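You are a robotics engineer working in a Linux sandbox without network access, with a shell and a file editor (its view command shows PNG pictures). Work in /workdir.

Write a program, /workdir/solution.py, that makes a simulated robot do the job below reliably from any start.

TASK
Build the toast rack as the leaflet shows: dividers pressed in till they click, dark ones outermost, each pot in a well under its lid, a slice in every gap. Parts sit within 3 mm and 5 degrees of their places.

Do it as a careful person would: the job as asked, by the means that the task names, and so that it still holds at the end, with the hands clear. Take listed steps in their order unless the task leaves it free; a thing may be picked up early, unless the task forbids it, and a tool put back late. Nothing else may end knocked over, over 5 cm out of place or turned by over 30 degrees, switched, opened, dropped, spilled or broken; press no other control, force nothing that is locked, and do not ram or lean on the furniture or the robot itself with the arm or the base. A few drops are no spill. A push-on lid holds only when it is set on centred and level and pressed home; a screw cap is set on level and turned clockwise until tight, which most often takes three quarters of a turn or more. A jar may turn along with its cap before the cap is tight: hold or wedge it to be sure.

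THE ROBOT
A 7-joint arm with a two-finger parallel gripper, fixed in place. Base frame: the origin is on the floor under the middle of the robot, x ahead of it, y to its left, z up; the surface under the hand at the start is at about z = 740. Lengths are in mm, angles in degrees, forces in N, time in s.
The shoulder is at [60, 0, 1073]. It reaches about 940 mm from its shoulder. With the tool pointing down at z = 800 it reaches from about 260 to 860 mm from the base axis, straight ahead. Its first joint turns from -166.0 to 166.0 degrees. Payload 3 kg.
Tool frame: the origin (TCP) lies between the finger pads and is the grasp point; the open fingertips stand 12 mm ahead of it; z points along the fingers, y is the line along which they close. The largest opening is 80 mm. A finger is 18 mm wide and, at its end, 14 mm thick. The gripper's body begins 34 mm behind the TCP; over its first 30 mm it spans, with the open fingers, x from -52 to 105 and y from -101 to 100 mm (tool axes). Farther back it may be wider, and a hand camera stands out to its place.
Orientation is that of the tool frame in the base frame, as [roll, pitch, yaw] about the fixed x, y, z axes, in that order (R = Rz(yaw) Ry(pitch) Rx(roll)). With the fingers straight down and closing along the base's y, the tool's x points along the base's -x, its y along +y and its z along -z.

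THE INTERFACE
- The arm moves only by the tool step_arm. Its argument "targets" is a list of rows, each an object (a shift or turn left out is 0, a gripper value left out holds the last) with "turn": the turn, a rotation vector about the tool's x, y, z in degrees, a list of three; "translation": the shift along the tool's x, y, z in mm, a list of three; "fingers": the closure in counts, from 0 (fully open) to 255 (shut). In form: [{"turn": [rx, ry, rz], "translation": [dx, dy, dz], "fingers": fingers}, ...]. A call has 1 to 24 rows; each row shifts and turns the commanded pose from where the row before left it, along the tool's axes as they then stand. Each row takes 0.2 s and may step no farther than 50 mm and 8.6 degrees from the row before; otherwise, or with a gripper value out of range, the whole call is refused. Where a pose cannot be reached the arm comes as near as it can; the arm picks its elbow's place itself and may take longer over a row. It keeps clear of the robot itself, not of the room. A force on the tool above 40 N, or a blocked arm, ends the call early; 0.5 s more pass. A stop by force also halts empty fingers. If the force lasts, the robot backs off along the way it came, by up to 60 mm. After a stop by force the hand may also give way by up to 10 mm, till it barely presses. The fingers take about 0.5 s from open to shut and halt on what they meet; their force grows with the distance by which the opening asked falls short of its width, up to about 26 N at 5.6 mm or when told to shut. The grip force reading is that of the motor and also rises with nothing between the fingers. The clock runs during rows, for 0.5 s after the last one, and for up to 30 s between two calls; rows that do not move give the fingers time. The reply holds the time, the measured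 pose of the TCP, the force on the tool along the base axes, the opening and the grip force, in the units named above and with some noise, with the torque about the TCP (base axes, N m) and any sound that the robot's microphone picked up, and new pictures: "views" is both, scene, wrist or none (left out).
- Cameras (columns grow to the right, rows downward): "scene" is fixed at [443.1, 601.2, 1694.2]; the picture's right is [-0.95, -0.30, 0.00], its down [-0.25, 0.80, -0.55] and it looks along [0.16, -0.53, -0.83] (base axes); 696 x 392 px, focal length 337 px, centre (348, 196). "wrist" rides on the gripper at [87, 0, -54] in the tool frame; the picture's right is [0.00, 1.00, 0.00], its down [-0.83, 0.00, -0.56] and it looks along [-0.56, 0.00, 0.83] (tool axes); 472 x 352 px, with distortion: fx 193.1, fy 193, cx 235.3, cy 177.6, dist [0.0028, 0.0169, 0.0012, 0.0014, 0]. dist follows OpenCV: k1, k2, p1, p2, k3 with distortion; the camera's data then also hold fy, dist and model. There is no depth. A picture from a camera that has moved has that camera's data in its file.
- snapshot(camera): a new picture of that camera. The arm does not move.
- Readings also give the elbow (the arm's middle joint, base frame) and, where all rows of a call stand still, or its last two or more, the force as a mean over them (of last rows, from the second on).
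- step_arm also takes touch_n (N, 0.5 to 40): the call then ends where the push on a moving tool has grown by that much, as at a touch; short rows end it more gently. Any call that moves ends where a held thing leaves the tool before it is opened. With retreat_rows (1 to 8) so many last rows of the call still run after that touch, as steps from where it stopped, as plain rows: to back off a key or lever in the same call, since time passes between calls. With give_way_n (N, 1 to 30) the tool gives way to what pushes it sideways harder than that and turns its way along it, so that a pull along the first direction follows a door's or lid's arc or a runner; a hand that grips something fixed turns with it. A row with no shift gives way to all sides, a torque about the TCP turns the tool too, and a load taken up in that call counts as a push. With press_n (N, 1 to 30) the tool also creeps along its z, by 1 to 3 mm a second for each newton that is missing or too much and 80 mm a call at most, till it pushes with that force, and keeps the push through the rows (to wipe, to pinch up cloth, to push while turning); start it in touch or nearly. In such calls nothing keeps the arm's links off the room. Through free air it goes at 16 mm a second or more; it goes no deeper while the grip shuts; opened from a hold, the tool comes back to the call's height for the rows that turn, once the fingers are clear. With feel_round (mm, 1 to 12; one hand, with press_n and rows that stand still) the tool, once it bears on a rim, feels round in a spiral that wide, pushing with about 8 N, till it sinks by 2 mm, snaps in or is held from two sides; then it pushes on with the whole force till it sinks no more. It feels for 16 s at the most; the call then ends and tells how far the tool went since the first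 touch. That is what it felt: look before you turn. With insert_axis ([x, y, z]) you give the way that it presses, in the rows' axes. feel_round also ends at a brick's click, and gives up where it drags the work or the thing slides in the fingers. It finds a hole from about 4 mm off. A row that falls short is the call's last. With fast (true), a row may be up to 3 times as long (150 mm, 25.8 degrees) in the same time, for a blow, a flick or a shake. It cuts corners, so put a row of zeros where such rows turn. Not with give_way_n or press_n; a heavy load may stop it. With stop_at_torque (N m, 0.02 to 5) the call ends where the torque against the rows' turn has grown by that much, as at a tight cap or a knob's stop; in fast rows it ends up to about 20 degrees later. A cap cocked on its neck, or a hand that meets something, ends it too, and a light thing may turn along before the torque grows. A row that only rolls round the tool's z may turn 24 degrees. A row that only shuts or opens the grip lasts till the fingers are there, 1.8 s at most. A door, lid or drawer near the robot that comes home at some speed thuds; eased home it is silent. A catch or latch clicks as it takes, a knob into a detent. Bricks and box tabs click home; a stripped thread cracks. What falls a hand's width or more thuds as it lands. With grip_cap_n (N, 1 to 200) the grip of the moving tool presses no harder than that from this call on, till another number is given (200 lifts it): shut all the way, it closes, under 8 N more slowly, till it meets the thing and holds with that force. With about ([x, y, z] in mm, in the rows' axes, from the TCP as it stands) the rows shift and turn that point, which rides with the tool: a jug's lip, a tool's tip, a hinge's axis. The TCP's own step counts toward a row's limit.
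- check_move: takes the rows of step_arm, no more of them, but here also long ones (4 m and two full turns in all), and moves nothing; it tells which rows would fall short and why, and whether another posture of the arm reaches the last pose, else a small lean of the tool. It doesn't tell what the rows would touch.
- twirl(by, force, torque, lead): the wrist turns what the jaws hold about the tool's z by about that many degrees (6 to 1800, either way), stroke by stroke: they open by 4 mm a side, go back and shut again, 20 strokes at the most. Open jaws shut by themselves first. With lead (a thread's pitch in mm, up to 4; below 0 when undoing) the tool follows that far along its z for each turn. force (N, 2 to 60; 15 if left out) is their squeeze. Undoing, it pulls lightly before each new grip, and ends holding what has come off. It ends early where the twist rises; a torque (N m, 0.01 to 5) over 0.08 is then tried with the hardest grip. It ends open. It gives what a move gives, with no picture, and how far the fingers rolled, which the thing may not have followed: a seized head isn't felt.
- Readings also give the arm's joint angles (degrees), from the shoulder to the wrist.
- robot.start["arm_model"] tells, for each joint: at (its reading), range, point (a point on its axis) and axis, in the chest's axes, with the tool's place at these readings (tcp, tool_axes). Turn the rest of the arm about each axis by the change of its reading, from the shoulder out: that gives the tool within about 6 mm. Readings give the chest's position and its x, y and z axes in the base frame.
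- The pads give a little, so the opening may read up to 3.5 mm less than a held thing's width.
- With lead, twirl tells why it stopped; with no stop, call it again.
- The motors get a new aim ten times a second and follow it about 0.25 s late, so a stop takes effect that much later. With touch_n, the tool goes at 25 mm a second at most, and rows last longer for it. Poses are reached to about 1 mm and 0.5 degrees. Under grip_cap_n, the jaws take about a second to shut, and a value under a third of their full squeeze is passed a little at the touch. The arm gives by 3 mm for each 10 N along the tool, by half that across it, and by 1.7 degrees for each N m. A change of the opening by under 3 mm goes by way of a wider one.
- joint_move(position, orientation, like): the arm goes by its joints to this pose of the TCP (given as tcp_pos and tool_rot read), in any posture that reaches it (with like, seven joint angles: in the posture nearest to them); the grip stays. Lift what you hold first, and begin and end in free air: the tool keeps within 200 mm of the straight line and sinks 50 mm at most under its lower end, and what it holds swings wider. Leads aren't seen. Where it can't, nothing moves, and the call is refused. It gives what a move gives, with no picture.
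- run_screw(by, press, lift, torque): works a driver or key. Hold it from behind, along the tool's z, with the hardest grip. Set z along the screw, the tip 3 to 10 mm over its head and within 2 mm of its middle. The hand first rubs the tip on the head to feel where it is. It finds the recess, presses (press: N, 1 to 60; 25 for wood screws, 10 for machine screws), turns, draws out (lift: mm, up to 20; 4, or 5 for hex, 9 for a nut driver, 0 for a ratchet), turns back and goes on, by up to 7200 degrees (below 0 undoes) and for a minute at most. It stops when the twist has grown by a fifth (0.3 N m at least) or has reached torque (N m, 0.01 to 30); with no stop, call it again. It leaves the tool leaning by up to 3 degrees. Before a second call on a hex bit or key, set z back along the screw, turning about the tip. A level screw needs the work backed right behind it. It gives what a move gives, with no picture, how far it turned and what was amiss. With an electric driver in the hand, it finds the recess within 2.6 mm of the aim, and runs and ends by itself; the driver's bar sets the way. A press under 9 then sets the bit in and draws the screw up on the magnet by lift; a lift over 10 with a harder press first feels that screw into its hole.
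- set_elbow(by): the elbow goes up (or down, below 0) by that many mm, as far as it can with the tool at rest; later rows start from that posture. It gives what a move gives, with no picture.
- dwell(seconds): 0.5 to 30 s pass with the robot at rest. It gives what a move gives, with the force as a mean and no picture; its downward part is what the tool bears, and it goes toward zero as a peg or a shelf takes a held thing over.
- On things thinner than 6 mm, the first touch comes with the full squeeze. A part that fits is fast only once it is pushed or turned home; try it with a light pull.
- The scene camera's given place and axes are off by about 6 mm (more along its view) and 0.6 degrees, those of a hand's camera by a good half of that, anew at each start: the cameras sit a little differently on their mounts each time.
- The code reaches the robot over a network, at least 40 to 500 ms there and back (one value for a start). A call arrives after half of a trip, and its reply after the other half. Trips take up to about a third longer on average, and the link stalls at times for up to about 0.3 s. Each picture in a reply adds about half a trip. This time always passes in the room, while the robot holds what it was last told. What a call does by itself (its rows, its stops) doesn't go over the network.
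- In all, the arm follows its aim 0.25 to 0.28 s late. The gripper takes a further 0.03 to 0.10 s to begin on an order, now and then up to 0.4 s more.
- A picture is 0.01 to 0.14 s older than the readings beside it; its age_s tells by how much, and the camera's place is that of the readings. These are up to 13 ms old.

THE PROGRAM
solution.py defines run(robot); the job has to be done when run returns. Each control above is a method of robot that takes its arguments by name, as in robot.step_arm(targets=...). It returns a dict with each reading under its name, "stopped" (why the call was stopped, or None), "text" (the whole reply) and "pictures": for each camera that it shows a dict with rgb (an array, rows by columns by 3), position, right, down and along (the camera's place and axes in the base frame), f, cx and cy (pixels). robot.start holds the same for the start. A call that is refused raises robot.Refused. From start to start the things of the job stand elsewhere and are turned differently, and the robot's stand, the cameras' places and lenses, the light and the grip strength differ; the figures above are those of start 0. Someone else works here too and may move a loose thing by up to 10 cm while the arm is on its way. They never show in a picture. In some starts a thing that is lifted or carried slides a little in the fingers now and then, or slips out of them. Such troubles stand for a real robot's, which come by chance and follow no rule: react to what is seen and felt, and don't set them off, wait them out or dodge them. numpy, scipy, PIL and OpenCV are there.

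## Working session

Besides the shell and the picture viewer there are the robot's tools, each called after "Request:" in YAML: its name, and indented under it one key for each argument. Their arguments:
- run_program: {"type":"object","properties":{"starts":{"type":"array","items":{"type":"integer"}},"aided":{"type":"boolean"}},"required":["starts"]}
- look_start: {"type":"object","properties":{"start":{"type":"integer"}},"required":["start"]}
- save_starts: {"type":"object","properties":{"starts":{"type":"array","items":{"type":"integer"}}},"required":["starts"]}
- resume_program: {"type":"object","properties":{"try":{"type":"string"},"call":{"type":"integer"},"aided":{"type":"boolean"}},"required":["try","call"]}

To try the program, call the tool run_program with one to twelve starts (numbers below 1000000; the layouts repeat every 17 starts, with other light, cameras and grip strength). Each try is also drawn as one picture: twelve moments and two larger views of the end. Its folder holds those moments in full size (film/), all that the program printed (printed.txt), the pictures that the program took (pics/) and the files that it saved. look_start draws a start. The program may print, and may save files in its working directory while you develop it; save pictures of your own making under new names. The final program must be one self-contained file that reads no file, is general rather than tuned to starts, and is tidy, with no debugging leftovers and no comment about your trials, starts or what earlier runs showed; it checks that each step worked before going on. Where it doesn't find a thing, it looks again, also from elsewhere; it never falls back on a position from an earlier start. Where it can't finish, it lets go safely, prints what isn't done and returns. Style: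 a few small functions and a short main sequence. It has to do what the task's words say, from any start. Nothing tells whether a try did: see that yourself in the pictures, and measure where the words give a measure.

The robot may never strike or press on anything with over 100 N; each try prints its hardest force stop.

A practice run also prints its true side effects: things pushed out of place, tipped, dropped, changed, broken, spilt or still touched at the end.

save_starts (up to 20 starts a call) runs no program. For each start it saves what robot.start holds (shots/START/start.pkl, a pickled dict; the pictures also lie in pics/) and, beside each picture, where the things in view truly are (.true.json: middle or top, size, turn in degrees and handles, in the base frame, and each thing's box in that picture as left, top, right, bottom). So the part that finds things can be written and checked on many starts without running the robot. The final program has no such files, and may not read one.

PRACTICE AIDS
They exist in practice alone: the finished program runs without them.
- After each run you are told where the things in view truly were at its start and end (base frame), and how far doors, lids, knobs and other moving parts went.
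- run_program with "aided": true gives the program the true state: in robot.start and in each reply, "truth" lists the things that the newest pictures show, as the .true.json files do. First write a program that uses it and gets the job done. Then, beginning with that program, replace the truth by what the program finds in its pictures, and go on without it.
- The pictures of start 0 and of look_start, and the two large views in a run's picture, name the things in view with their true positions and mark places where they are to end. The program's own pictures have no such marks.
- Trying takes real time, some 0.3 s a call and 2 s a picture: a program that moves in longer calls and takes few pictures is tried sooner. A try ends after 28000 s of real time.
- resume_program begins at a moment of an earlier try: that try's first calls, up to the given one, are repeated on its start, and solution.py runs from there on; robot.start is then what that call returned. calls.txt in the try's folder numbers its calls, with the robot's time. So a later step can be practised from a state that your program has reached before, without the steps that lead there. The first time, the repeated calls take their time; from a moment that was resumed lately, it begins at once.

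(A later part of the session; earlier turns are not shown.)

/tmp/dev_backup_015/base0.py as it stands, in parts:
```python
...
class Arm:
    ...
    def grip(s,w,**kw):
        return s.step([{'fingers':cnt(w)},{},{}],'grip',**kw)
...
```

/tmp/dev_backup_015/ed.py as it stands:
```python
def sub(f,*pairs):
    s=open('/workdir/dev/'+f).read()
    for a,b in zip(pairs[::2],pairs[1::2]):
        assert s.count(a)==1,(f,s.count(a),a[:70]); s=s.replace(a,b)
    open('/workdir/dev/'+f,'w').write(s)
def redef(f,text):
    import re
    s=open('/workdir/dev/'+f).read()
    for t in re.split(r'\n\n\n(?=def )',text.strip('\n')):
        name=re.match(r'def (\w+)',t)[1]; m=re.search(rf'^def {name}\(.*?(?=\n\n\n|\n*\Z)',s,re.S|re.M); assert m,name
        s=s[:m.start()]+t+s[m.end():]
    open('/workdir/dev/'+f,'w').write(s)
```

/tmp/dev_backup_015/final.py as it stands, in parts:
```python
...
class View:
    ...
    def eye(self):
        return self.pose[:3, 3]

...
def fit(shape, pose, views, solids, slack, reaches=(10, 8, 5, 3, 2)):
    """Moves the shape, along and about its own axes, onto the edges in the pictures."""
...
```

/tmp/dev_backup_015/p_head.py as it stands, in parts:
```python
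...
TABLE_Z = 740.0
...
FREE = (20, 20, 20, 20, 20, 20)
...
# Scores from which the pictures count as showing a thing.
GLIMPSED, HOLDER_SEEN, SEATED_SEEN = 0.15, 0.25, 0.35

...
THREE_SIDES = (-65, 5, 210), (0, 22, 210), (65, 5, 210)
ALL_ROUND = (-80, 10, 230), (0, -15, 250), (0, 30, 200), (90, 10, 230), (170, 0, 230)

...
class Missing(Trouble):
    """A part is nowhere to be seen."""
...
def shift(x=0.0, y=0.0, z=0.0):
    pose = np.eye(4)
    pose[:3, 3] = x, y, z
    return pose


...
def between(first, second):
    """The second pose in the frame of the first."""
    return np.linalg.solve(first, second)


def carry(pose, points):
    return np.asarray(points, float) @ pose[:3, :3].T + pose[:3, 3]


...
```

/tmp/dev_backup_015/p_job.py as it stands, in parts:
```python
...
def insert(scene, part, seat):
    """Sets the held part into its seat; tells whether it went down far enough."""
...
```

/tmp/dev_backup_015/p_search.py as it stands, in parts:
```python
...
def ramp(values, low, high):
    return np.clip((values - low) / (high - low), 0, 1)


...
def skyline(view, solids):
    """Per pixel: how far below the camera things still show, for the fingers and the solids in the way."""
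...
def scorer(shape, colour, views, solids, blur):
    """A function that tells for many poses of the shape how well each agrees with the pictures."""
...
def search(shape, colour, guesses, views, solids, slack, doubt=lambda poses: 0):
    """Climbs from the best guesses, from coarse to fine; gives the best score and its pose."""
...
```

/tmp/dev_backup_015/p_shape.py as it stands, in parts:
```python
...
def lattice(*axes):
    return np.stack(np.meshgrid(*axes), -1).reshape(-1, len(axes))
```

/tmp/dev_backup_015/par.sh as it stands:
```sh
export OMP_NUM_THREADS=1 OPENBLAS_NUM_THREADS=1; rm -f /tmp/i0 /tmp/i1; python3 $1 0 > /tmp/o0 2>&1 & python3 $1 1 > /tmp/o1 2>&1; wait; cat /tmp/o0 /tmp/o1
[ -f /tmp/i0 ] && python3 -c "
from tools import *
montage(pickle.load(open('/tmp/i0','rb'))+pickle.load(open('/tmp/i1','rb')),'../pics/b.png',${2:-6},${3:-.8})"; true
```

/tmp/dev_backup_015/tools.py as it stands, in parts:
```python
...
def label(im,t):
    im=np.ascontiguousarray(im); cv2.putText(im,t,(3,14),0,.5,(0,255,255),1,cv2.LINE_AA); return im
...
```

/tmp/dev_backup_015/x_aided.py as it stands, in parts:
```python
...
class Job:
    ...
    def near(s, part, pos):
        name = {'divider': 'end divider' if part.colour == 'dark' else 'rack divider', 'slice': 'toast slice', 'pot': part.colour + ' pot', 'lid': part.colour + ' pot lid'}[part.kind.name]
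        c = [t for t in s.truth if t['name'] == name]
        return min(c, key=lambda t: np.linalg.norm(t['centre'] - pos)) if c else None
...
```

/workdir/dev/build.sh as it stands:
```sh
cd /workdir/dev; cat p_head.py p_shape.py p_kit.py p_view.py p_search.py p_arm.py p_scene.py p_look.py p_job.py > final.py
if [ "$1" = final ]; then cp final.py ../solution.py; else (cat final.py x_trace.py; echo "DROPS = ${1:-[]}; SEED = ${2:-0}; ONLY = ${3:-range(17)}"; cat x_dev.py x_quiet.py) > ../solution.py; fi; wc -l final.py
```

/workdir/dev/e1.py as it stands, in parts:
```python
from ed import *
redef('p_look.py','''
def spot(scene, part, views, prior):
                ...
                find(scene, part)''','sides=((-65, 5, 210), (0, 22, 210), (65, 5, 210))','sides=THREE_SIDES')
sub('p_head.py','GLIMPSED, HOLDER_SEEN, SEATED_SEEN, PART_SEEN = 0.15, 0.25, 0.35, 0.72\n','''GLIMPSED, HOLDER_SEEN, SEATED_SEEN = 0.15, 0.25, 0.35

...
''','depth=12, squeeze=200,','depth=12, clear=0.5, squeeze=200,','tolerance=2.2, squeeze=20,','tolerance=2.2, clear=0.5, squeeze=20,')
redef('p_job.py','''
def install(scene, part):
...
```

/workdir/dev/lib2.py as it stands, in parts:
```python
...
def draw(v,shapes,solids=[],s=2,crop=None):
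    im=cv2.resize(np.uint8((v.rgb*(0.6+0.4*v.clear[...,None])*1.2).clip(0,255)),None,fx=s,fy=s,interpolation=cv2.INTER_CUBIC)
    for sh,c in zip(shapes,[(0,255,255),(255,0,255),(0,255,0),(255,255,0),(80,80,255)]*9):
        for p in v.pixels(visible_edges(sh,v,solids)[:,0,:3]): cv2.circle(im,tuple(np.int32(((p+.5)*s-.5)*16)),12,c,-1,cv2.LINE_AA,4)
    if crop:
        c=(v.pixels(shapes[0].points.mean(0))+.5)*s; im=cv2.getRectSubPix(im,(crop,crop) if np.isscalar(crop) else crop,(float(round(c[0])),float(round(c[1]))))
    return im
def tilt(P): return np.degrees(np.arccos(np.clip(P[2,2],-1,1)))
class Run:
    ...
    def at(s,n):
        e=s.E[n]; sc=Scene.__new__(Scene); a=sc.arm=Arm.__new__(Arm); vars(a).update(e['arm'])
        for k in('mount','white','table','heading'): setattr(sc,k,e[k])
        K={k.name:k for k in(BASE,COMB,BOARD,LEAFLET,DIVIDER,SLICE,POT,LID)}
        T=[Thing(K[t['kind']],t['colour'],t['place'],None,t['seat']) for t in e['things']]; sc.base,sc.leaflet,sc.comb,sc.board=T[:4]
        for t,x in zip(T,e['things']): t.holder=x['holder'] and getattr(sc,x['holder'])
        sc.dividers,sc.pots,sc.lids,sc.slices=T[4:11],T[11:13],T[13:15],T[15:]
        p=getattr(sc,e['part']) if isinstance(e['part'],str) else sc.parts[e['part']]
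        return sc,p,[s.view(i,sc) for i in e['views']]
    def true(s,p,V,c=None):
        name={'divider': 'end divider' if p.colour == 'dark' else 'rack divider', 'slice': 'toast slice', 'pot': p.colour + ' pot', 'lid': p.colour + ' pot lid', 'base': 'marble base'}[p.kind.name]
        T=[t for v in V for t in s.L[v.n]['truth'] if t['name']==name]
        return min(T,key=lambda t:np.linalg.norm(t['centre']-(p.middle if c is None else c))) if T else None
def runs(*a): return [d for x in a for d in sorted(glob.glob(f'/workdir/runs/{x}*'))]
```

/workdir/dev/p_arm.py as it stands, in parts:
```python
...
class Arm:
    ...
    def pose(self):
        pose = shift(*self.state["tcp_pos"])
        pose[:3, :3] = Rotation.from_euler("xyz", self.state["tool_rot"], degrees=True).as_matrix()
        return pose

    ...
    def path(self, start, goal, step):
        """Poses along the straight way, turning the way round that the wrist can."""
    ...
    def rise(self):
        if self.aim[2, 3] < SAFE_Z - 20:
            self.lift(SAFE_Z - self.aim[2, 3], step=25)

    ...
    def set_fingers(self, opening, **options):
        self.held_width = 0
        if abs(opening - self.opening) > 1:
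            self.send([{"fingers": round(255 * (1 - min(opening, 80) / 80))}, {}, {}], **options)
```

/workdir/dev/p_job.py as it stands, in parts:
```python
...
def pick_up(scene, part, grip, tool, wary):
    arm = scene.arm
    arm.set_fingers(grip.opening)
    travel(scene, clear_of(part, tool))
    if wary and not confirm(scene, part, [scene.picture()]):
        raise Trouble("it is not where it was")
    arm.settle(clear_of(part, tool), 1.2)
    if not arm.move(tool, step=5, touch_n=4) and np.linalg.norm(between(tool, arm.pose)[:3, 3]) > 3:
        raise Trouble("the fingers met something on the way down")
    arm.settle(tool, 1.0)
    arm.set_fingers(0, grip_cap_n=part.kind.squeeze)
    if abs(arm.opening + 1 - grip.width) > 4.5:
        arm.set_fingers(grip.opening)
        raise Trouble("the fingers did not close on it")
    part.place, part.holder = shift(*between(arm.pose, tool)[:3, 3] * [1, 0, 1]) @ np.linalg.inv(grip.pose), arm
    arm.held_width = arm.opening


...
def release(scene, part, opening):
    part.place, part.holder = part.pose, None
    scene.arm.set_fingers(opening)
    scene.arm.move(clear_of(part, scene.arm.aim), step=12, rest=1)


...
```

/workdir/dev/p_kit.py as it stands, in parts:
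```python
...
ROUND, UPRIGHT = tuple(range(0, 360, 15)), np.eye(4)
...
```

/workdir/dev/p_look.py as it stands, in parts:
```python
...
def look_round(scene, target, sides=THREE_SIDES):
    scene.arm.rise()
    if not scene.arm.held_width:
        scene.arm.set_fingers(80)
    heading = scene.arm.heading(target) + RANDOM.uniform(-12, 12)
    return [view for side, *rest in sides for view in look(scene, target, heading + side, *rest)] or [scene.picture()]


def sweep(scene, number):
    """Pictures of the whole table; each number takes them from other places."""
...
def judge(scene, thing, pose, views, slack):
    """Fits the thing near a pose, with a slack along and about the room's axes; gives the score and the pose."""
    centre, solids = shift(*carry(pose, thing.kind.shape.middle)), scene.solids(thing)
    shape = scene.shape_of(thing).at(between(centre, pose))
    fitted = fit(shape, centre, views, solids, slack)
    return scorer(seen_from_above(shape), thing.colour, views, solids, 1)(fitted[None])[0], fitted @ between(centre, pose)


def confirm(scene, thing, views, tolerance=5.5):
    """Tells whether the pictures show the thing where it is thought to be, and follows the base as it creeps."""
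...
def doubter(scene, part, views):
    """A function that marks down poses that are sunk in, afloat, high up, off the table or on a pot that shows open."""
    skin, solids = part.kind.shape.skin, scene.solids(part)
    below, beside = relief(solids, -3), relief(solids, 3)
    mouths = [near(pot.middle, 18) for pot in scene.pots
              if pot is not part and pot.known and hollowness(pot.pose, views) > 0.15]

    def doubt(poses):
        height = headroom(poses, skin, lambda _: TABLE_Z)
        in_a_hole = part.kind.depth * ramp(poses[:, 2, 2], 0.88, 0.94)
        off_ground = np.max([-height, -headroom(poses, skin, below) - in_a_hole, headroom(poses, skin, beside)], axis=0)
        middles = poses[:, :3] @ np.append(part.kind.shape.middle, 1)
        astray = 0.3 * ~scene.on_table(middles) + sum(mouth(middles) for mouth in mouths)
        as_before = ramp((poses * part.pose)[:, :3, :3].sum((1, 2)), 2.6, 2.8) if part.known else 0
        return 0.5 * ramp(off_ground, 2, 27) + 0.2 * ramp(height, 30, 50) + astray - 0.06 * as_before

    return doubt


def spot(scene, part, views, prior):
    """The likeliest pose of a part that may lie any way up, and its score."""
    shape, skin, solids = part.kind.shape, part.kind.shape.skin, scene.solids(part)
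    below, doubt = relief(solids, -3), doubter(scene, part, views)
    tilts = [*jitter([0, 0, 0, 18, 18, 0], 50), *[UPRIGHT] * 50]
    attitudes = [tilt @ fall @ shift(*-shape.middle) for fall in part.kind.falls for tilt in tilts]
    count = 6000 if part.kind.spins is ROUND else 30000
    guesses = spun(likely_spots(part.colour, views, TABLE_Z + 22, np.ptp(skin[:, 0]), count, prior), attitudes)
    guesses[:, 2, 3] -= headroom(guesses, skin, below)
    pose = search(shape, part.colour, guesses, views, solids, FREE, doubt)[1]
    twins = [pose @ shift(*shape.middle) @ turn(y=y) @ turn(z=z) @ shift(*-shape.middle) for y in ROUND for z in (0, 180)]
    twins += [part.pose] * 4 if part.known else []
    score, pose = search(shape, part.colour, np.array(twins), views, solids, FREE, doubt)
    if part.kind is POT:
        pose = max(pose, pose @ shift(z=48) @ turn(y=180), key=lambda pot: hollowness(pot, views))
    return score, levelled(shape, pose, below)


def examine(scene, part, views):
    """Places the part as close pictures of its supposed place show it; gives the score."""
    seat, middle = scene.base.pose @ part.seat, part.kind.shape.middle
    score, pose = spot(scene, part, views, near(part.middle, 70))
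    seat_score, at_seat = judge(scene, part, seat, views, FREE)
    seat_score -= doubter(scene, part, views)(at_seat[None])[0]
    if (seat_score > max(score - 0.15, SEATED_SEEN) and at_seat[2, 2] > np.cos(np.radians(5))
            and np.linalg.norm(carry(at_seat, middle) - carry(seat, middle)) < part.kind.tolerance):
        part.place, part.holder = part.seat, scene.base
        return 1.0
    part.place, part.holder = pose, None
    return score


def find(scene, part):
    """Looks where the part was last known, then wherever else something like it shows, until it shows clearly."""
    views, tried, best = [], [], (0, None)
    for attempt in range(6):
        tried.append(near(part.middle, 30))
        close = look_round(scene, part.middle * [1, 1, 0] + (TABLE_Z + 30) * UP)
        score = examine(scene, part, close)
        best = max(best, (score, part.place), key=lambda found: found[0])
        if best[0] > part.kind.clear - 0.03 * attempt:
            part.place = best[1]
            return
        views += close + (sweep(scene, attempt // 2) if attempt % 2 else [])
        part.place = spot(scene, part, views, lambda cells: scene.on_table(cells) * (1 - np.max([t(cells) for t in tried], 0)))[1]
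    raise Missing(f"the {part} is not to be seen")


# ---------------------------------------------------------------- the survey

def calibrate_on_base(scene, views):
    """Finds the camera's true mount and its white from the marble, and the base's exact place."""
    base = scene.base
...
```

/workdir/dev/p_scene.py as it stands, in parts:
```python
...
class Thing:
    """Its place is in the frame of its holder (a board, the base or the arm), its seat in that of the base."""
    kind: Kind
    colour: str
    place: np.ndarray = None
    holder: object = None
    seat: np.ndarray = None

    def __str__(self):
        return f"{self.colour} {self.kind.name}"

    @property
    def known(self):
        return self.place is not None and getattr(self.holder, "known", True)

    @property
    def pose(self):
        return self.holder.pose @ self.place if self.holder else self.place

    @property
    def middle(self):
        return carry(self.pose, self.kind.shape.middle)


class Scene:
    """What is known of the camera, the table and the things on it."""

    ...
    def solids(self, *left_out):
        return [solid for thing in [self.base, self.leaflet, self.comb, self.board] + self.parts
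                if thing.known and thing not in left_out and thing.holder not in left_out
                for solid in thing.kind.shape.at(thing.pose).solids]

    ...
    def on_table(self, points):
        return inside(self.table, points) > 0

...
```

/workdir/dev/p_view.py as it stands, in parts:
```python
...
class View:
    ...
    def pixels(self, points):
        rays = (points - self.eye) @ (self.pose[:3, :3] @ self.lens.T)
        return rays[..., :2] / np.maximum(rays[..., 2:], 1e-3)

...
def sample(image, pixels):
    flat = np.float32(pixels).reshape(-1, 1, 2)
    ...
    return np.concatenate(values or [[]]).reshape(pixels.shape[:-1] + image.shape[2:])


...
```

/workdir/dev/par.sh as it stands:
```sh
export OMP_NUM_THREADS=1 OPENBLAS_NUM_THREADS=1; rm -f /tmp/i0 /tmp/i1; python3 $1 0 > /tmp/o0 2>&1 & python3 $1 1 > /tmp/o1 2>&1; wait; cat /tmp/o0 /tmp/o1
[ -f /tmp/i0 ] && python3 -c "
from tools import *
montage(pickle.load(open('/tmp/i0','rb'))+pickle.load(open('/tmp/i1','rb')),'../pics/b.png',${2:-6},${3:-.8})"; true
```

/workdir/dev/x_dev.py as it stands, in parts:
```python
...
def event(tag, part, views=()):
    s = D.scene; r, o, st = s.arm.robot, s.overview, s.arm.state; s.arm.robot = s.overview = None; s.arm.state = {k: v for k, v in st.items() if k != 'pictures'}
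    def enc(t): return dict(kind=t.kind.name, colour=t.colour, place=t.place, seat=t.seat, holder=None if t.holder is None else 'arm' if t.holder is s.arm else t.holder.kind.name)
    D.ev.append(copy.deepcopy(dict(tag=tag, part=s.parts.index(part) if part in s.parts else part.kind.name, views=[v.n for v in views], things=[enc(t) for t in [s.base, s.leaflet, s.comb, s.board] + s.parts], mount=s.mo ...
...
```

```bash
cd /workdir/dev && cat > u12.py <<'EOF'
from lib2 import *
k=int(sys.argv[1]); N=0; ims=[]
for d in runs('014','015')[k::2]:
    r=Run(d)
    for n,e in enumerate(r.E):
        if e['tag']!='check_hold' or 6<e['part']<11: continue
        sc,p,V=r.at(n); t=r.true(p,V); t0=time.time()
        sh=p.kind.shape.at(p.place); S=sc.solids(p)
        G=sc.arm.pose@np.array([shift(*s) for s in lattice(range(-24,25,3),[0],range(-6,25,3))])
        s1,P=search(sh,p.colour,G,V,S,(3,0,5,0,0,0))
        P0=fit(sh,sc.arm.pose,V,S,(3,.3,5,.3,0,.3)); P=fit(sh,P,V,S,(3,.3,5,.3,0,.3),(3,2)); s0,s1=scorer(sh,p.colour,V,S,1)(np.array([P0,P]))
        sl=between(p.pose,P@p.place)[:3,3]; tr=t and p.pose[:3,:3].T@(t['centre']-p.middle); N+=1
        if tr is None or abs(tr).max()>50: tr=np.zeros(3)
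        if abs(sl).max()>5 or abs(tr).max()>4:
            print(r.name,n,p,'%.2f %.2f'%(s0,s1),sl.round(1),between(p.pose,P0@p.place)[:3,3].round(1),tr.round(1))
            if abs(tr).max()>4 or s1>s0+.1: ims.append(label(draw(V[0],[sh.at(P0),sh.at(P)],S,s=1)[:,120:350],f'{r.name[-2:]} {n}'))
print(N); pickle.dump(ims,open(f'/tmp/i{k}','wb'))
EOF
bash par.sh u12.py 6 1
```

```text
014_start3 17 light divider 0.25 0.19 [ 9.4 -0.1 26.4] [ 0.1  0.7 -0.6] [0. 0. 0.]
014_start3 25 light divider 0.41 0.13 [ 7.7 -0.1  1. ] [-0.7  1.   1.1] [-0.8  0.2  0.8]
014_start3 33 light divider 0.25 0.28 [ 14.   -0.  -43.1] [-0.6  0.8  0.7] [-0.3  0.1 -0.1]
014_start3 92 light divider 0.32 0.27 [ 15.6  -0.  -36.8] [-0.4  0.7  0.4] [ 0.4 -0.4 -0.3]
014_start3 100 dark divider 0.65 0.40 [  5.6   0.1 -13.7] [-1.   0.9  2. ] [0. 0. 0.]
014_start3 125 dark divider 0.83 0.32 [  5.7  -0.  -30.2] [-0.9  0.8 -1.1] [-1.1 -0.2 -1.6]
014_start5 37 light divider 0.43 0.57 [-5.6  0.5  0. ] [ 1.   1.4 -0. ] [-0.4  0.8  0.3]
014_start5 59 light divider 0.36 0.35 [-8.1 -0.1 -8.9] [ 0.6 -0.4  1.5] [0.5 0.  0.8]
014_start5 80 light divider 0.37 0.54 [ 2.4  0.1 14.4] [0.4 0.2 0. ] [-0.2  0.6 -0.1]
014_start5 88 light divider 0.28 0.45 [ 2.  -0.1 23.9] [-0.1 -0.1  2.4] [ 0.4 -0.1  0.1]
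014_start5 96 light divider 0.40 0.52 [ 1.6 -0.1 20. ] [ 0.4 -0.1  0.4] [ 0.2 -0.2  0.1]
015_start18 13 light divider 0.51 0.36 [-4.3  0.1  8.6] [-1.6  0.6  1.7] [0. 0. 0.]
015_start18 21 light divider 0.49 0.61 [ 23.2  -0.2 -34.1] [-1.4  0.5  1.6] [-0.7  0.1  0.4]
015_start18 29 light divider 0.47 0.46 [-1.5  0.4 16.8] [-1.6  0.3  1.4] [-1.1 -0.3 -0.3]
015_start18 37 light divider 0.41 0.36 [-2.3  0.4 19.9] [-2.1  0.5  1.8] [-1.4 -0.2  0.9]
015_start18 45 light divider 0.38 0.23 [-4.7 -0.   9.4] [-1.4  0.5  0.3] [-0.8  0.2  0.6]
015_start18 53 dark divider 0.73 0.76 [ 13.2  -0.1 -36.7] [-1.2  0.5  1.1] [0. 0. 0.]
015_start18 61 dark divider 0.66 0.43 [-5.  -0.  10.1] [-1.7  0.6  1.3] [-1.  -0.2  0.5]
015_start24 18 light divider 0.55 0.57 [ 1.  -0.   5.9] [ 0.4 -0.   0.9] [1.4 0.  0.4]
015_start24 26 light divider 0.45 0.58 [ 0.7  0.  14.7] [-0.3  0.   0.6] [ 1.   0.3 -0.1]
015_start24 34 light divider 0.48 0.55 [ 1.2 -0.1 14.8] [ 0.2 -0.1  0.3] [0.6 0.3 0.3]
015_start24 44 light divider 0.40 0.56 [ 2.1 -0.1 15.3] [ 0.6 -0.2  1. ] [0.9 0.  0.6]
015_start24 60 dark divider 0.72 0.79 [ 0.5 -0.1 22.8] [ 0.2 -0.1  0.3] [1.  0.2 0.4]
015_start24 152 toast slice 0.57 0.64 [ 5.4  0.1 -7.9] [ 1.8  0.2 -0. ] [ 0.4 -0.3  0.5]
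015_start26 10 light divider 0.47 0.49 [1.2 0.1 8.6] [0.6 0.1 1.1] [0. 0. 0.]
015_start26 18 light divider 0.39 0.46 [ 0.7 -0.  18.4] [ 0.3 -0.   1.2] [-1.   0.7  0.1]
015_start26 26 light divider 0.50 0.54 [ 0.8 -0.1  6.4] [ 0.3 -0.1  0.8] [-0.5  0.2 -0.4]
015_start26 34 light divider 0.34 0.38 [ 1.1  0.1 15.2] [0.2 0.1 1.7] [-0.3  0.2  0.2]
015_start26 42 light divider 0.40 0.48 [ 1.3  0.1 19.5] [0.3 0.1 1.1] [-0.8  0.7  0.5]
015_start28 26 light divider 0.65 0.65 [ 2.2 -0.1 11.6] [ 1.5 -0.1 -2. ] [-0.  -0.2  0.2]
015_start28 34 light divider 0.66 0.68 [ 0.8 -0.1 17.5] [ 0.9 -0.2 -0.8] [ 0.1 -0.7  0.4]
015_start28 128 toast slice 0.31 0.26 [ 0.7  0.  -7.1] [-1.3  0.7  3.2] [-0.5 -0.6 -0.5]
015_start28 136 toast slice 0.36 0.38 [-0.1 -0.1 -6.9] [-1.4 -0.1  0.7] [-0.5  0.1  0.3]
015_start28 152 toast slice 0.68 0.73 [-5.2 -0.2 18.4] [-1.9 -0.6  0.1] [0.6 0.1 0.3]
015_start30 10 light divider 0.53 0.55 [4.7 0.1 9.5] [ 0.7  0.3 -0.2] [0. 0. 0.]
015_start30 26 light divider 0.54 0.57 [-0.3 -0.  18.5] [ 0.1 -0.1  0.3] [-0.6  0.2  0.2]
015_start30 34 light divider 0.48 0.47 [-0.9 -0.1  8.9] [-0.4 -0.1  2.5] [-0.4 -0.3 -0.2]
015_start30 42 light divider 0.57 0.59 [-0.5  0.1  7. ] [-0.1  0.1  1.2] [-0.2 -0.4  0.1]
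015_start30 50 dark divider 0.68 0.67 [ 0.7 -0.1 16. ] [ 0.4 -0.1  0.4] [0. 0. 0.]
015_start32 18 light divider 0.56 0.47 [  5.2  -0.1 -10.2] [ 1.2 -0.4 -1. ] [0.5 0.2 0.3]
015_start32 26 light divider 0.52 0.36 [ 8.   0.1 -0.4] [ 1.2 -0.5 -1.7] [0.7 0.3 0.5]
015_start32 34 light divider 0.51 0.42 [ 5.6  0.  14.7] [-0.  -0.4  0. ] [ 0.1 -0.1  0.3]
015_start32 42 light divider 0.47 0.41 [ 6.3  0.  19.2] [ 0.5 -0.4  0.3] [ 0.9 -0.4  0.8]
015_start32 50 dark divider 0.86 0.61 [  4.7  -0.  -11.4] [-0.1 -0.5 -0.1] [0. 0. 0.]
015_start32 58 dark divider 0.64 0.65 [ 0.7 -0.3 15.4] [ 0.  -0.3  0. ] [ 0.6 -0.2  0.2]
015_start32 114 toast slice 0.29 0.24 [ 2.3 -0.3 -8.9] [ 0.1 -0.5  0.7] [ 0.6 -0.  -0.2]
015_start32 122 toast slice 0.27 0.20 [ 2.3 -0.3 -8.7] [ 0.1 -0.6  0.9] [ 0.9  0.1 -0.1]
015_start32 146 toast slice 0.35 0.39 [ 2.6 -0.2 10.7] [ 1.3 -0.3 -0.4] [0.5 0.1 0.1]
015_start32 154 toast slice 0.37 0.32 [ 5.  -0.2 -5.6] [ 1.8 -0.4  0.7] [ 0.8  0.1 -0.1]
015_start32 157 toast slice 0.41 0.30 [ 5.4 -0.  -5.9] [ 1.9 -0.7  0.9] [0.9 0.  0.2]
96
014_start4 23 light divider 0.23 0.33 [ 19.8  -0.  -45.5] [-0.1  0.5  1.3] [0. 0. 0.]
014_start4 37 light divider 0.53 0.46 [-8.3  0.  -5.7] [-3.7  0.2 -3.9] [-5.  -0.   0.3]
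014_start4 45 light divider 0.38 0.46 [-8.5  0.1 -5.7] [-2.1  0.1 -3.2] [-5.7 -0.7 -0. ]
014_start4 53 light divider 0.44 0.42 [-9.4  0.  -5.8] [-1.8  0.3 -2.8] [-6.6 -0.4  0.4]
014_start4 71 dark divider 0.63 0.52 [ -8.6   0.1 -35.2] [-2.3  0.2 -5.7] [ 0.2 -0.1  0.4]
014_start6 14 light divider 0.52 0.56 [ 2.7  0.2 18.6] [ 1.2  0.3 -0.5] [0. 0. 0.]
014_start6 45 light divider 0.44 0.46 [ 5.6 -0.1 -6.2] [0.2 0.3 0.9] [-0.7 -0.1  0.2]
014_start6 53 light divider 0.47 0.55 [ 3.2  0.4 -5.9] [0.5 0.4 0.8] [-0.3 -0.4  0.2]
014_start6 77 dark divider 0.51 0.60 [ 3.2  0.2 36.8] [0.5 0.4 0.2] [0. 0. 0.]
014_start6 97 dark divider 1.02 1.20 [-0.9 -0.2  7.1] [-1.4 -0.2  2.3] [-1.1 -0.4 10.3]
015_start23 21 light divider 0.49 0.47 [ 14.1   0.2 -36.4] [-0.  -0.5 -0.3] [ 0.4  0.2 -0.4]
015_start23 29 light divider 0.46 0.44 [ 2.7 -0.1 -5. ] [ 0.8 -0.2 -0.6] [ 0.6 -0.3  0.3]
015_start23 45 light divider 0.35 0.26 [ 18.5   0.2 -35.3] [ 0.1 -0.6  0. ] [ 0.1 -0.4  0.1]
015_start23 53 dark divider 0.46 0.38 [ 6.2 -0.1 27.6] [ 0.4 -0.4 -0.5] [0. 0. 0.]
015_start23 61 dark divider 0.67 0.52 [ 6.1 -0.1  3.3] [ 0.3 -0.5  0.1] [-0.1 -0.5  0.5]
015_start23 128 toast slice 0.41 0.31 [  4.5  -0.3 -10.2] [ 0.4 -0.6  0.4] [0.6 0.1 0.1]
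015_start23 144 toast slice 0.40 0.27 [  5.2  -0.4 -16.2] [ 1.3 -0.7  0.4] [ 0.7 -0.4 -0.2]
015_start23 160 toast slice 0.38 0.31 [  5.   -0.2 -17.4] [ 0.6 -0.4  1.1] [ 0.7  0.2 -0.2]
015_start23 168 toast slice 0.38 0.33 [-1.6 -0.1  7.2] [ 0.1 -0.4  0.7] [0.2 0.1 0.4]
015_start25 10 light divider 0.49 0.53 [ 2.   0.1 -5.5] [-0.8  0.4  0.6] [0. 0. 0.]
015_start25 26 light divider 0.40 0.43 [ 1.1  0.2 -5. ] [-1.3  0.3  0.4] [-0.1 -0.1  0.1]
015_start25 42 light divider 0.35 0.45 [ 0.2  0.2 12.1] [-1.   0.2  0.4] [-0.5  0.3  0.1]
015_start25 150 toast slice 0.61 0.66 [ 5.8  0.1 -0.6] [ 2.4  0.  -0.6] [-0.1  0.  -0.3]
015_start27 13 light divider 0.36 0.53 [ 1.7  0.2 24.9] [ 0.5  0.3 -0.2] [0. 0. 0.]
015_start27 21 light divider 0.28 0.32 [ 5.4 -0.  24.5] [0.4 0.4 1. ] [-0.1  0.6  0.1]
015_start27 29 light divider 0.31 0.22 [5.3 0.  3.8] [-0.1  0.5  1.3] [-1.   0.5  0.3]
015_start27 37 light divider 0.02 0.30 [-12.1  -0.  -34. ] [0.7 0.  0.3] [-17.8   0.3 -18.6]
015_start29 10 light divider 0.51 0.51 [ 1.7  0.  13.2] [0.7 0.  0.4] [0. 0. 0.]
015_start29 18 light divider 0.46 0.58 [ 2.3  0.  12.9] [0.6 0.1 1.2] [0.3 0.2 0.6]
015_start29 26 light divider 0.44 0.56 [ 1.8 -0.  14.5] [0.1 0.1 0.4] [ 0. -0. -0.]
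015_start29 34 light divider 0.38 0.47 [ 1.4 -0.  14.7] [-0.1  0.   0.4] [-0.7  0.4  0.4]
015_start29 42 light divider 0.46 0.55 [ 2.4  0.  15.2] [ 0.2  0.1 -1.5] [-0.9 -0.2  0.7]
015_start29 58 dark divider 0.50 0.57 [ 1.8  0.2 20.5] [0.  0.2 0.2] [-0.7  0.2 -0.2]
015_start29 114 toast slice 0.32 0.37 [-5.5 -0.4 -5.2] [-0.6 -0.6  0.8] [ 0.8 -0.7  0.2]
015_start31 10 light divider 0.55 0.63 [ 17.4  -0.  -37.2] [0.3 0.6 1.1] [0. 0. 0.]
015_start31 18 light divider 0.50 0.49 [ 15.6  -0.1 -34.2] [0.8 0.4 0.1] [0.5 0.7 0.5]
015_start31 72 light divider 0.56 0.43 [ 18.    0.1 -37.1] [0.9 0.3 0.4] [ 0.2 -0.1  0.7]
015_start31 80 light divider 0.50 0.60 [ 2.5  0.1 11.7] [ 0.9  0.1 -0.6] [ 0.3 -0.6  0.1]
015_start31 104 light divider 0.46 0.34 [ 10.5   0.1 -12.6] [ 1.   0.5 -1.5] [-0.9  0.2  0.7]
015_start31 122 dark divider 0.75 0.73 [ 18.8  -0.2 -38.4] [0.5 0.6 0.9] [0. 0. 0.]
015_start31 130 dark divider 0.42 0.36 [-4.8 -0.  10.2] [-0.1  0.5 -0.1] [-0.1 -0.4 -0.1]
015_start31 186 toast slice 0.44 0.57 [ -9.8  -0.2 -16.1] [-1.  -0.4  1.2] [-0.8 -0.1 -0.2]
015_start31 194 toast slice 0.47 0.49 [  4.2  -0.2 -14.2] [0.  0.3 0.4] [ 0.1 -0.4 -0.3]
015_start31 202 toast slice 0.43 0.48 [ -9.3  -0.1 -16.3] [-0.1 -0.4  0.8] [-0.   0.8 -0.2]
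015_start31 210 toast slice 0.52 0.58 [ -9.4  -0.5 -19.2] [-0.1 -0.7  1.1] [-0.2 -0.5  0.1]
015_start31 218 toast slice 0.51 0.56 [ -9.1  -0.3 -19.1] [ 0.7 -0.5  2.2] [-0.4  0.2 -0.3]
015_start31 226 toast slice 0.51 0.62 [ 4.9  0.5 -9.9] [1.1 0.1 0.1] [ 0.3 -0.7 -0.1]
015_start33 13 light divider 0.35 0.47 [ 24.2  -0.1 -36.9] [0.2 0.4 1.2] [0. 0. 0.]
015_start33 21 light divider 0.36 0.45 [ 17.1  -0.1 -36.2] [-0.1  0.3  1.9] [-0.1  0.2  0.1]
015_start33 29 light divider 0.33 0.53 [ 1.9  0.3 13.6] [-0.6  0.3  2. ] [-0.7 -0.4  0.1]
015_start33 37 light divider 0.31 0.40 [-0.   0.1 15.9] [-1.   0.1  0.4] [-1.4 -0.3  0.8]
015_start33 61 dark divider 0.46 0.41 [-0.9  0.2 22.4] [ 0.6  0.4 -0.7] [-0.4 -0.   0.4]
015_start33 125 toast slice 0.22 0.23 [ 2.8  0.3 -8.8] [0.6 0.1 0.6] [-0.1 -0.3 -0.2]
015_start33 133 toast slice 0.27 0.30 [ 3.2  0.2 -9.1] [ 1.  -0.1  0.4] [-0.3  0.   0.1]
015_start33 141 toast slice 0.43 0.53 [ -5.2  -0.6 -17.6] [-1.2 -0.4  0.5] [-0.2  0.   0.1]
015_start33 149 toast slice 0.29 0.31 [  5.    0.3 -16.8] [ 1.2  0.3 -0. ] [ 0.3 -0.5 -0.5]
015_start33 157 toast slice 0.36 0.40 [  4.1   0.4 -13.4] [0.8 0.  0.4] [0.1 0.3 0.3]
86
```

```bash
cd /workdir/dev && python3 - <<'EOF'
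import glob,re,numpy as np,collections
W=collections.defaultdict(list)
for f in sorted(glob.glob('../runs/01[3-5]*/out.txt')):
    T=open(f).read().splitlines()
    for a,l in zip(T,T[1:]):
        m=re.search(r'#(\d+) judge (\w+) (\w+) (\S+) moved \[(.*?)\] (.*)',l)
        if m and ' spot ' in a:
            mv=np.array(m[5].split(),float)
            if np.linalg.norm(mv)<12 and float(m[4])>0.05: print(f[8:-8],m[1],m[2],m[3],m[4],mv,re.sub(' +',' ',m[6]))
EOF
```

```text
014_start3 138 jam pot 0.20 [-2.5  0.3 -6.8] err [ 264.8 -124.7 133.1] tilt 26/0 
014_start3 147 jam pot 1.12 [-1.4 -0.8  2.8] err [-1.2 1. -1.2] tilt 10/12 
014_start3 156 jam pot 1.16 [ 0.9  0.8 -0.8] err [-0.3 0.1 -0.8] tilt 2/0 
014_start4 33 light divider 0.61 [1.5 0.3 1.6] err [1.1 0.9 0.4] tilt 4/0 
014_start4 88 jam pot 0.54 [-0.1  5.9  4.2] err [-0.3 4. -2. ] tilt 4/19 
014_start4 92 jam pot 0.61 [0.5 4.8 4.9] err [ 0.5 2.9 -1. ] tilt 2/19 
014_start4 125 jam lid 0.71 [ 0.5  0.1 -1.5] err [ 38.6 -24.5 20.6] tilt 10/35 
014_start4 134 jam lid 1.06 [ 2.  -1.6 -0.4] err [ 0.1 0.7 -0.7] tilt 1/0 
014_start5 173 honey pot 0.88 [ 1.3 -0.8  3.8] err [-0.2 -0.5 -0.2] tilt 12/12 
014_start5 177 honey pot 0.88 [ 1.  -0.8  3.8] err [-0.4 -0.5 -0.2] tilt 12/12 
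014_start5 193 jam lid 1.06 [-0.3  1.5 -0.9] err [ 0.6 -0.3 -1.1] tilt 1/0 
014_start5 204 honey lid 0.43 [-2.7 -1.8 -6.4] err [-108. -48.3 70.8] tilt 11/0 
014_start6 110 jam pot 0.07 [ 1.5 -0.5 -7.5] err [260. 24.4 123.6] tilt 26/21 
014_start6 196 jam lid 0.39 [-1.9 -1.9 -1.9] err [ 84.5 -199.6 59.6] tilt 3/0 
015_start18 138 toast slice 0.44 [-2.7  1.6 -1.6] err [-1.1 0.2 -1.1] tilt 0/90 
015_start18 157 toast slice 0.31 [-1.   2.2 -1. ] err [ 0.1 0.9 -0.5] tilt 0/90 
015_start23 6 jam pot 0.14 [ 1.8  0.3 -8. ] err [258.5 31.7 122.9] tilt 26/21 
015_start23 82 jam pot 1.02 [-0.7  1.3  3.6] err [ 0.1 -1. -0.7] tilt 12/12 
015_start23 103 jam lid 0.48 [-1.5 -1.4 -2.8] err [ 84.6 -198. 67.7] tilt 5/0 
015_start24 40 light divider 0.83 [-0.5 -0.3  1.2] err [-1. -0.3 -0. ] tilt 0/0 
015_start24 89 jam lid 0.40 [-0.8  0.5 -2.6] err [-167. -59.7 80.4] tilt 12/0 
015_start25 87 jam lid 0.55 [ 2.  -1.3 -8.1] err [ 93.5 -70.7 72.3] tilt 14/0 
015_start26 75 jam pot 1.17 [ 0.9 -0.7 -0.2] err [ 1.1 -1.3 -0.2] tilt 1/0 
015_start27 43 light divider 0.50 [-8.5  0.7  5.7] err [ 4.9 1.3 -3.3] tilt 16/15 
015_start27 47 light divider 0.56 [-2.7  0.8  4.1] err [ 9.7 1.3 -5.9] tilt 2/15 
015_start27 55 light divider 0.13 [3.7 2.4 1.3] err [15.8 2.7 -9.4] tilt 3/15 
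015_start27 60 light divider 0.59 [-4.8 -0.9  5.6] err [ 7.6 -0.3 -4.4] tilt 2/15 
015_start27 64 light divider 0.17 [-0.2  1.6 -4.1] err [ 14.8 2.4 -11.3] tilt 13/15 
015_start27 68 light divider 0.12 [3.2 1.4 0.9] err [15.4 2.4 -9.3] tilt 3/15 
015_start28 89 jam lid 0.08 [-0.  -0.  -0.1] err [-305.7 93.2 42.7] tilt 0/0 
015_start29 75 jam pot 1.12 [ 0.8 -1.5 -1.1] err [ 0.7 -0.7 -1.2] tilt 2/0 
015_start29 88 honey pot 1.01 [ 2.2 -0.7 -0.4] err [ 0.9 -1.6 -0.4] tilt 2/0 
015_start30 87 jam lid 0.40 [ 1.3 -2.4 -2.5] err [-166.9 -108. 61. ] tilt 3/0 
015_start31 148 honey pot 0.06 [-4.1 -0.9 -8.7] err [-205.1 -87.9 16.4] tilt 4/0 
```

```bash
cd /workdir/dev && cat > /tmp/e.py <<'EOF'
import sys; sys.path.insert(0,'/workdir/dev')
from ed import *
sub('p_head.py','GLIMPSED, HOLDER_SEEN, SEATED_SEEN = 0.15, 0.25, 0.35','GLIMPSED, HOLDER_SEEN, PLAIN = 0.15, 0.25, 0.85',
'''ALL_ROUND = ''','''LOW_SIDES = (-35, -20, 220), (35, -20, 220), (130, -10, 220)
ALL_ROUND = ''')
sub('p_scene.py','''    seat: np.ndarray = None

''','''    seat: np.ndarray = None
    trail: tuple = ()  # where the fingers took it and where it left them

''')
sub('p_look.py','''        as_before = ramp((poses * part.pose)[:, :3, :3].sum((1, 2)), 2.6, 2.8) if part.known else 0
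        return 0.5 * ramp(off_ground, 2, 27) + 0.2 * ramp(height, 30, 50) + astray - 0.06 * as_before
''','''        if part.trail:
            distance = np.min([np.linalg.norm(middles - carry(pose, middle), axis=1) for pose in part.trail], axis=0)
            as_left = ramp((poses * part.trail[-1])[:, :3, :3].sum((1, 2)), 2.6, 2.8)
            astray += np.interp(distance, (30, 100, 180, 350), (-0.1, 0, 0, 0.15)) - 0.06 * as_left
        return 0.5 * ramp(off_ground, 2, 27) + 0.2 * ramp(height, 30, 50) + astray
''','''    """A function that marks down poses that are sunk in, afloat, high up, off the table or on a pot that shows open."""
    skin, solids = part.kind.shape.skin, scene.solids(part)
''','''    """A function that marks down poses that are sunk in, afloat, far astray or on a pot that shows open."""
    skin, middle, solids = part.kind.shape.skin, part.kind.shape.middle, scene.solids(part)
''','np.append(part.kind.shape.middle, 1)\n        astray','np.append(middle, 1)\n        astray',
'''    twins += [part.pose] * 4 if part.known else []
''','''    twins += [part.pose, *part.trail] * 4 if part.known else []
''')
redef('p_look.py','''
def examine(scene, part, views):
    """Places the part as close pictures of its supposed place show it; gives the score."""
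    kind, seat = part.kind, scene.base.pose @ part.seat
    score, pose = spot(scene, part, views, near(part.middle, 110))
    seat_score, at_seat = judge(scene, part, seat, views, FREE)
    seat_score -= doubter(scene, part, views)(at_seat[None])[0]
    off = np.linalg.norm(carry(at_seat, kind.shape.middle) - carry(seat, kind.shape.middle))
    if seat_score > max(score - 0.15, 0.6 * kind.clear) and at_seat[2, 2] > np.cos(np.radians(5)) and off < 5.5:
        part.place, part.holder = (part.seat, scene.base) if off < kind.tolerance else (at_seat, None)
        return 1.0
    part.place, part.holder = pose, None
    return score


def find(scene, part):
    """Looks where the part was last known, then wherever else something like it shows, until it shows clearly."""
    views, tried, best = [], [], (0, None)
    for attempt in range(6):
        tried.append(near(part.middle, 50))
        close = []
        for sides in THREE_SIDES, LOW_SIDES:
            close += look_round(scene, np.append(part.middle[:2], TABLE_Z + 1.3 * part.kind.shape.middle[2]), sides)
            score = examine(scene, part, close)
            if not GLIMPSED < score < PLAIN:
                break
        best = max(best, (score, part.place), key=lambda found: found[0])
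        if best[0] > part.kind.clear - 0.03 * attempt:
            part.place = best[1]
            return
        views += close + (sweep(scene, attempt // 2) if attempt % 2 else [])
        part.place = spot(scene, part, views, lambda cells: scene.on_table(cells) * (1 - np.max([t(cells) for t in tried], 0)))[1]
    raise Missing(f"the {part} is not to be seen")
''')
sub('p_job.py','''    part.place, part.holder = shift(*between(arm.pose, tool)[:3, 3] * [1, 0, 1]) @ np.linalg.inv(grip.pose), arm
    arm.held_width = arm.opening
''','''    part.place, part.holder = shift(*between(arm.pose, tool)[:3, 3] * [1, 0, 1]) @ np.linalg.inv(grip.pose), arm
    part.trail, arm.held_width = (part.pose,), arm.opening
''','''    part.place, part.holder = part.pose, None
    scene.arm.set_fingers(opening)
''','''    part.set_loose()
    scene.arm.set_fingers(opening)
''','''        part.place, part.holder = part.pose, None
    confirm(''','''        part.set_loose()
    confirm(''','''        part.place, part.holder = part.pose, None
    arm.rise()''','''        part.set_loose()
    arm.rise()''')
sub('p_scene.py','''        return carry(self.pose, self.kind.shape.middle)
''','''        return carry(self.pose, self.kind.shape.middle)

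    def set_loose(self):
        self.place, self.holder, self.trail = self.pose, None, (*self.trail[:1], self.pose)
''')
sub('x_dev.py',"seat=t.seat, holder","seat=t.seat, trail=t.trail, holder")
sub('lib2.py',"None,t['seat']) for","None,t['seat'],t.get('trail',())) for")
EOF
python3 /tmp/e.py; cat > u6.py <<'EOF'
from lib2 import *
k=int(sys.argv[1]); ims=[]
for d in runs('014','015_start18','015_start27','015_start31')[k::2]:
    r=Run(d); last=None
    for n,e in enumerate(r.E):
        if e['tag']=='plan': sc,p,V=r.at(n); origin=p.pose; last=None
        if e['tag']!='examine' or 6<e['part']<11 or (r.name=='015_start18' and n>165) or (r.name=='015_start27' and n>50): continue
        sc,p,V=r.at(n)
        if last is None: last=p.pose
        p.trail=(origin,last); t0=time.time(); s=examine(sc,p,V); t=r.true(p,V)
        print(r.name[-2:],n,p.colour,'%.2f'%s,'err',t and (p.middle-t['centre']).round(),round(tilt(p.pose)),t and t['tilt'])
EOF
bash par.sh u6.py | sed 's/\. /  /g; s/  */ /g' | paste - - 
```

```text
t3 41 light 1.06 err [0 1 0.] 101 100	t3 46 light 0.84 err [ 1 0 -0.] 90 90
t3 50 light 0.34 err [-159 -186 -1.] 22 0	t3 54 light 0.16 err [ 0 -0 -0.] 90 90
t3 58 light 0.19 err [ 427 -247 -23.] 108 90	t3 62 light 0.79 err [ 1 1 -0.] 90 90
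t3 75 light 0.88 err [0 0 1.] 12 12	t3 79 light 0.84 err [1 1 0.] 12 12
t3 83 light 0.16 err [ 8 1 -8.] 0 12	t3 87 light 0.82 err [1 0 0.] 12 12
t3 108 dark 0.92 err [1 1 0.] 0 0	t3 112 dark 0.37 err [0 2 2.] 3 0
t3 116 dark 0.90 err [ 1 1 -0.] 1 0	t3 120 dark 0.16 err [-0 1 -0.] 0 0
t5 33 light 1.10 err [ 0 -1 -1.] 90 90	t5 38 light 0.68 err [ 1 -1 -0.] 90 90
t5 42 light 0.76 err [-1 -2 -0.] 90 90	t5 46 light 0.86 err [ 0 -1 -0.] 90 90
t5 50 light 0.70 err [ 1 -1 -0.] 90 90	t5 54 light 0.70 err [ 2 -1 -0.] 90 90
t5 67 light 0.69 err [-1 -1 0.] 28 29	t5 71 light 0.32 err [ 0 34 12.] 14 0
t5 75 light 0.85 err [ 0 -1 0.] 28 29	t5 112 dark 1.07 err [ 0 -1 1.] 93 90
t5 117 dark 0.85 err [ 1 -1 -0.] 90 90	t5 121 dark 0.88 err [ 1 -1 -0.] 90 90
18 136 toast 1.00 err [-0 1 -1.] 0 90	18 155 toast 1.00 err [ 1 0 -0.] 0 90
18 159 toast 0.32 err [ 195 -167 -54.] 93 90	18 163 toast 0.43 err [ 191 -179 -31.] 136 90
31 26 light 0.82 err [-0 0 0.] 1 0	31 30 light 0.82 err [-0 0 1.] 1 0
31 34 light 0.15 err [ 214 -529 -21.] 80 0	31 38 light 0.16 err [-2 0 -0.] 0 0
31 42 light 0.16 err [-2 0 -0.] 0 0	31 46 light 0.16 err [-2 0 -0.] 0 0
31 50 light 0.46 err [-155 -16 -9.] 7 0	31 54 light 0.50 err [-143 -73 -1.] 26 0
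31 58 light 0.16 err [ 219 -528 -23.] 80 0	31 62 light 0.16 err [-149 -65 -12.] 13 0
31 66 light 0.61 err [-0 0 -0.] 1 0	31 88 light 0.88 err [-0 1 -0.] 126 126
31 92 light 1.07 err [-0 0 -1.] 101 101	31 98 light 1.00 err [-0 1 -0.] 90 90
31 117 dark 0.77 err [ 1 -85 0.] 26 0	t4 14 light 0.70 err [-167 -186 -5.] 36 0
t4 18 light 0.71 err [-168 -186 -4.] 36 0	t4 31 light 1.00 err [ 1 0 -1.] 0 0
t6 22 light 0.86 err [ 1 -1 -3.] 90 83	t6 27 light 1.19 err [ 0 -1 -0.] 90 90
t6 32 light 1.05 err [ 1 -1 -0.] 90 90	t6 36 light 1.06 err [ 1 -0 -0.] 90 90
t6 40 light 1.07 err [ 1 -1 -0.] 90 90	t6 85 dark 0.94 err [ 1 -0 1.] 1 0
t6 89 dark 0.39 err [ 6 0 -2.] 1 0	t6 93 dark 0.77 err [ 1 -1 0.] 1 0
t6 98 dark 0.75 err [ 1 0 -0.] 90 90	27 41 light 0.52 err [ 1 -1 -1.] 10 15
27 45 light 1.00 err [ 1 -10 -6.] 2 15	27 49 light 0.31 err [ 1 -3 0.] 25 0
```

```bash
cd /workdir/dev && cat > u12.py <<'EOF'
from lib2 import *
k=int(sys.argv[1]); R={}
for d in runs('014','015')[k::2]:
    r=Run(d)
    for n,e in enumerate(r.E):
        if e['tag']!='check_hold': continue
        sc,p,V=r.at(n); sh=p.kind.shape.at(p.place); S=sc.solids(p)
        P0=fit(sh,sc.arm.pose,V,S,(0.3, 0.3, 5, 0.3, 3, 0.3) if p.kind.spins is ROUND else (3,.3,5,.3,0,.3))
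        R.setdefault(p.kind.name,[]).append((round(float(scorer(sh,p.colour,V,S,1)(P0[None])[0]),2),r.name[-2:],n))
for k,v in R.items(): print(k,len(v),sorted(v)[:5])
EOF
bash par.sh u12.py
```

```text
divider 59 [(0.25, 't3', 17), (0.25, 't3', 33), (0.28, 't5', 88), (0.28, 't5', 116), (0.32, 't3', 92)]
pot 22 [(0.0, '28', 80), (0.0, '28', 83), (0.21, '24', 82), (0.24, '32', 84), (0.25, 't5', 180)]
lid 15 [(0.31, '32', 95), (0.46, 't5', 208), (0.47, '26', 93), (0.5, '26', 104), (0.52, '28', 104)]
slice 37 [(0.13, '18', 150), (0.25, '18', 142), (0.26, '18', 131), (0.27, '18', 123), (0.27, '32', 122)]
divider 55 [(0.02, '27', 37), (0.23, 't4', 23), (0.28, '27', 21), (0.3, '25', 34), (0.31, '27', 29)]
pot 15 [(0.24, '29', 82), (0.31, 't4', 82), (0.33, '25', 69), (0.38, 't4', 96), (0.42, '25', 80)]
lid 15 [(-0.19, 't6', 200), (0.33, 't4', 128), (0.41, '29', 106), (0.43, '25', 102), (0.45, '25', 91)]
slice 31 [(0.22, '33', 125), (0.27, '33', 133), (0.28, '29', 130), (0.29, '23', 136), (0.29, '33', 149)]
```

```bash
cd /workdir/dev && python3 - <<'EOF'
from lib2 import *
r=Run('015_start28'); sc,p,V=r.at(80); v=V[0]
print(p,v.eye.round(),p.middle.round())
for t in [sc.base,sc.leaflet,sc.comb,sc.board]+sc.parts:
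    if t is not p:
        d=skyline(v,t.kind.shape.at(t.pose).solids); x=sample(d,v.pixels(p.middle[None]))
        if x<900: print(t,t.middle.round(),x)
EOF
grep -n "#7[6-9] \|#8[0-6] " ../runs/015_start28/out.txt | sed 's/ post \[[^]]*\]//g; s/  */ /g' | cut -c1-140
```

```text
honey pot [741. -41. 867.] [833. -44. 806.]
white leaflet [1025.   32.  871.] [-131.43073]
76: 405 #76 judge honey pot -0.08 moved [ 0.3 -0.5 0. ] err [-236. 14.8 16.5] tilt 2/0 
78: 405 #77 plan honey pot w 48 at [ 0. 0. 45.] pick [852. 192. 785.] lean 10 place [832. -45. 797.] lean 10 up [0. 0. 1.] 
79: 412 #78 judge honey pot 0.84 moved [ 0.3 0.4 -0. ] err [1.1 0.5 0. ] tilt 0/0 
80: 420 #80 check_hold honey pot err [ 0.9 0.2 -0.5] tilt 0/0 slid [0. 0. 0.] w 46.8 
81: 420 #81 judge white base -0.25 moved [ 0. -1. 0.] err [ 0.3 -1.3 0. ] tilt 0/0 
82: 434 #82 find_holder white base 0.65 [681. -42. 766.] 89.2 3s
83: 442 #83 check_hold honey pot err [0.6 0.2 0.2] tilt 0/0 slid [0. 0. 0.] w 46.8 
84: 450 #84 enter honey pot True [0.3 0.1 9.5] 
85: 453 #79 insert honey pot True [ 0.4 -0.1 0. ] clicks 7 4s
86: 456 #85 judge honey pot 0.21 moved [ 0.1 -1.2 0. ] err [ 0.5 -1.4 0. ] tilt 0/0 
87: 456 #86 judge white base -0.05 moved [-0.1 -0.5 0. ] err [ 0.5 -0.8 0. ] tilt 0/0 
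```

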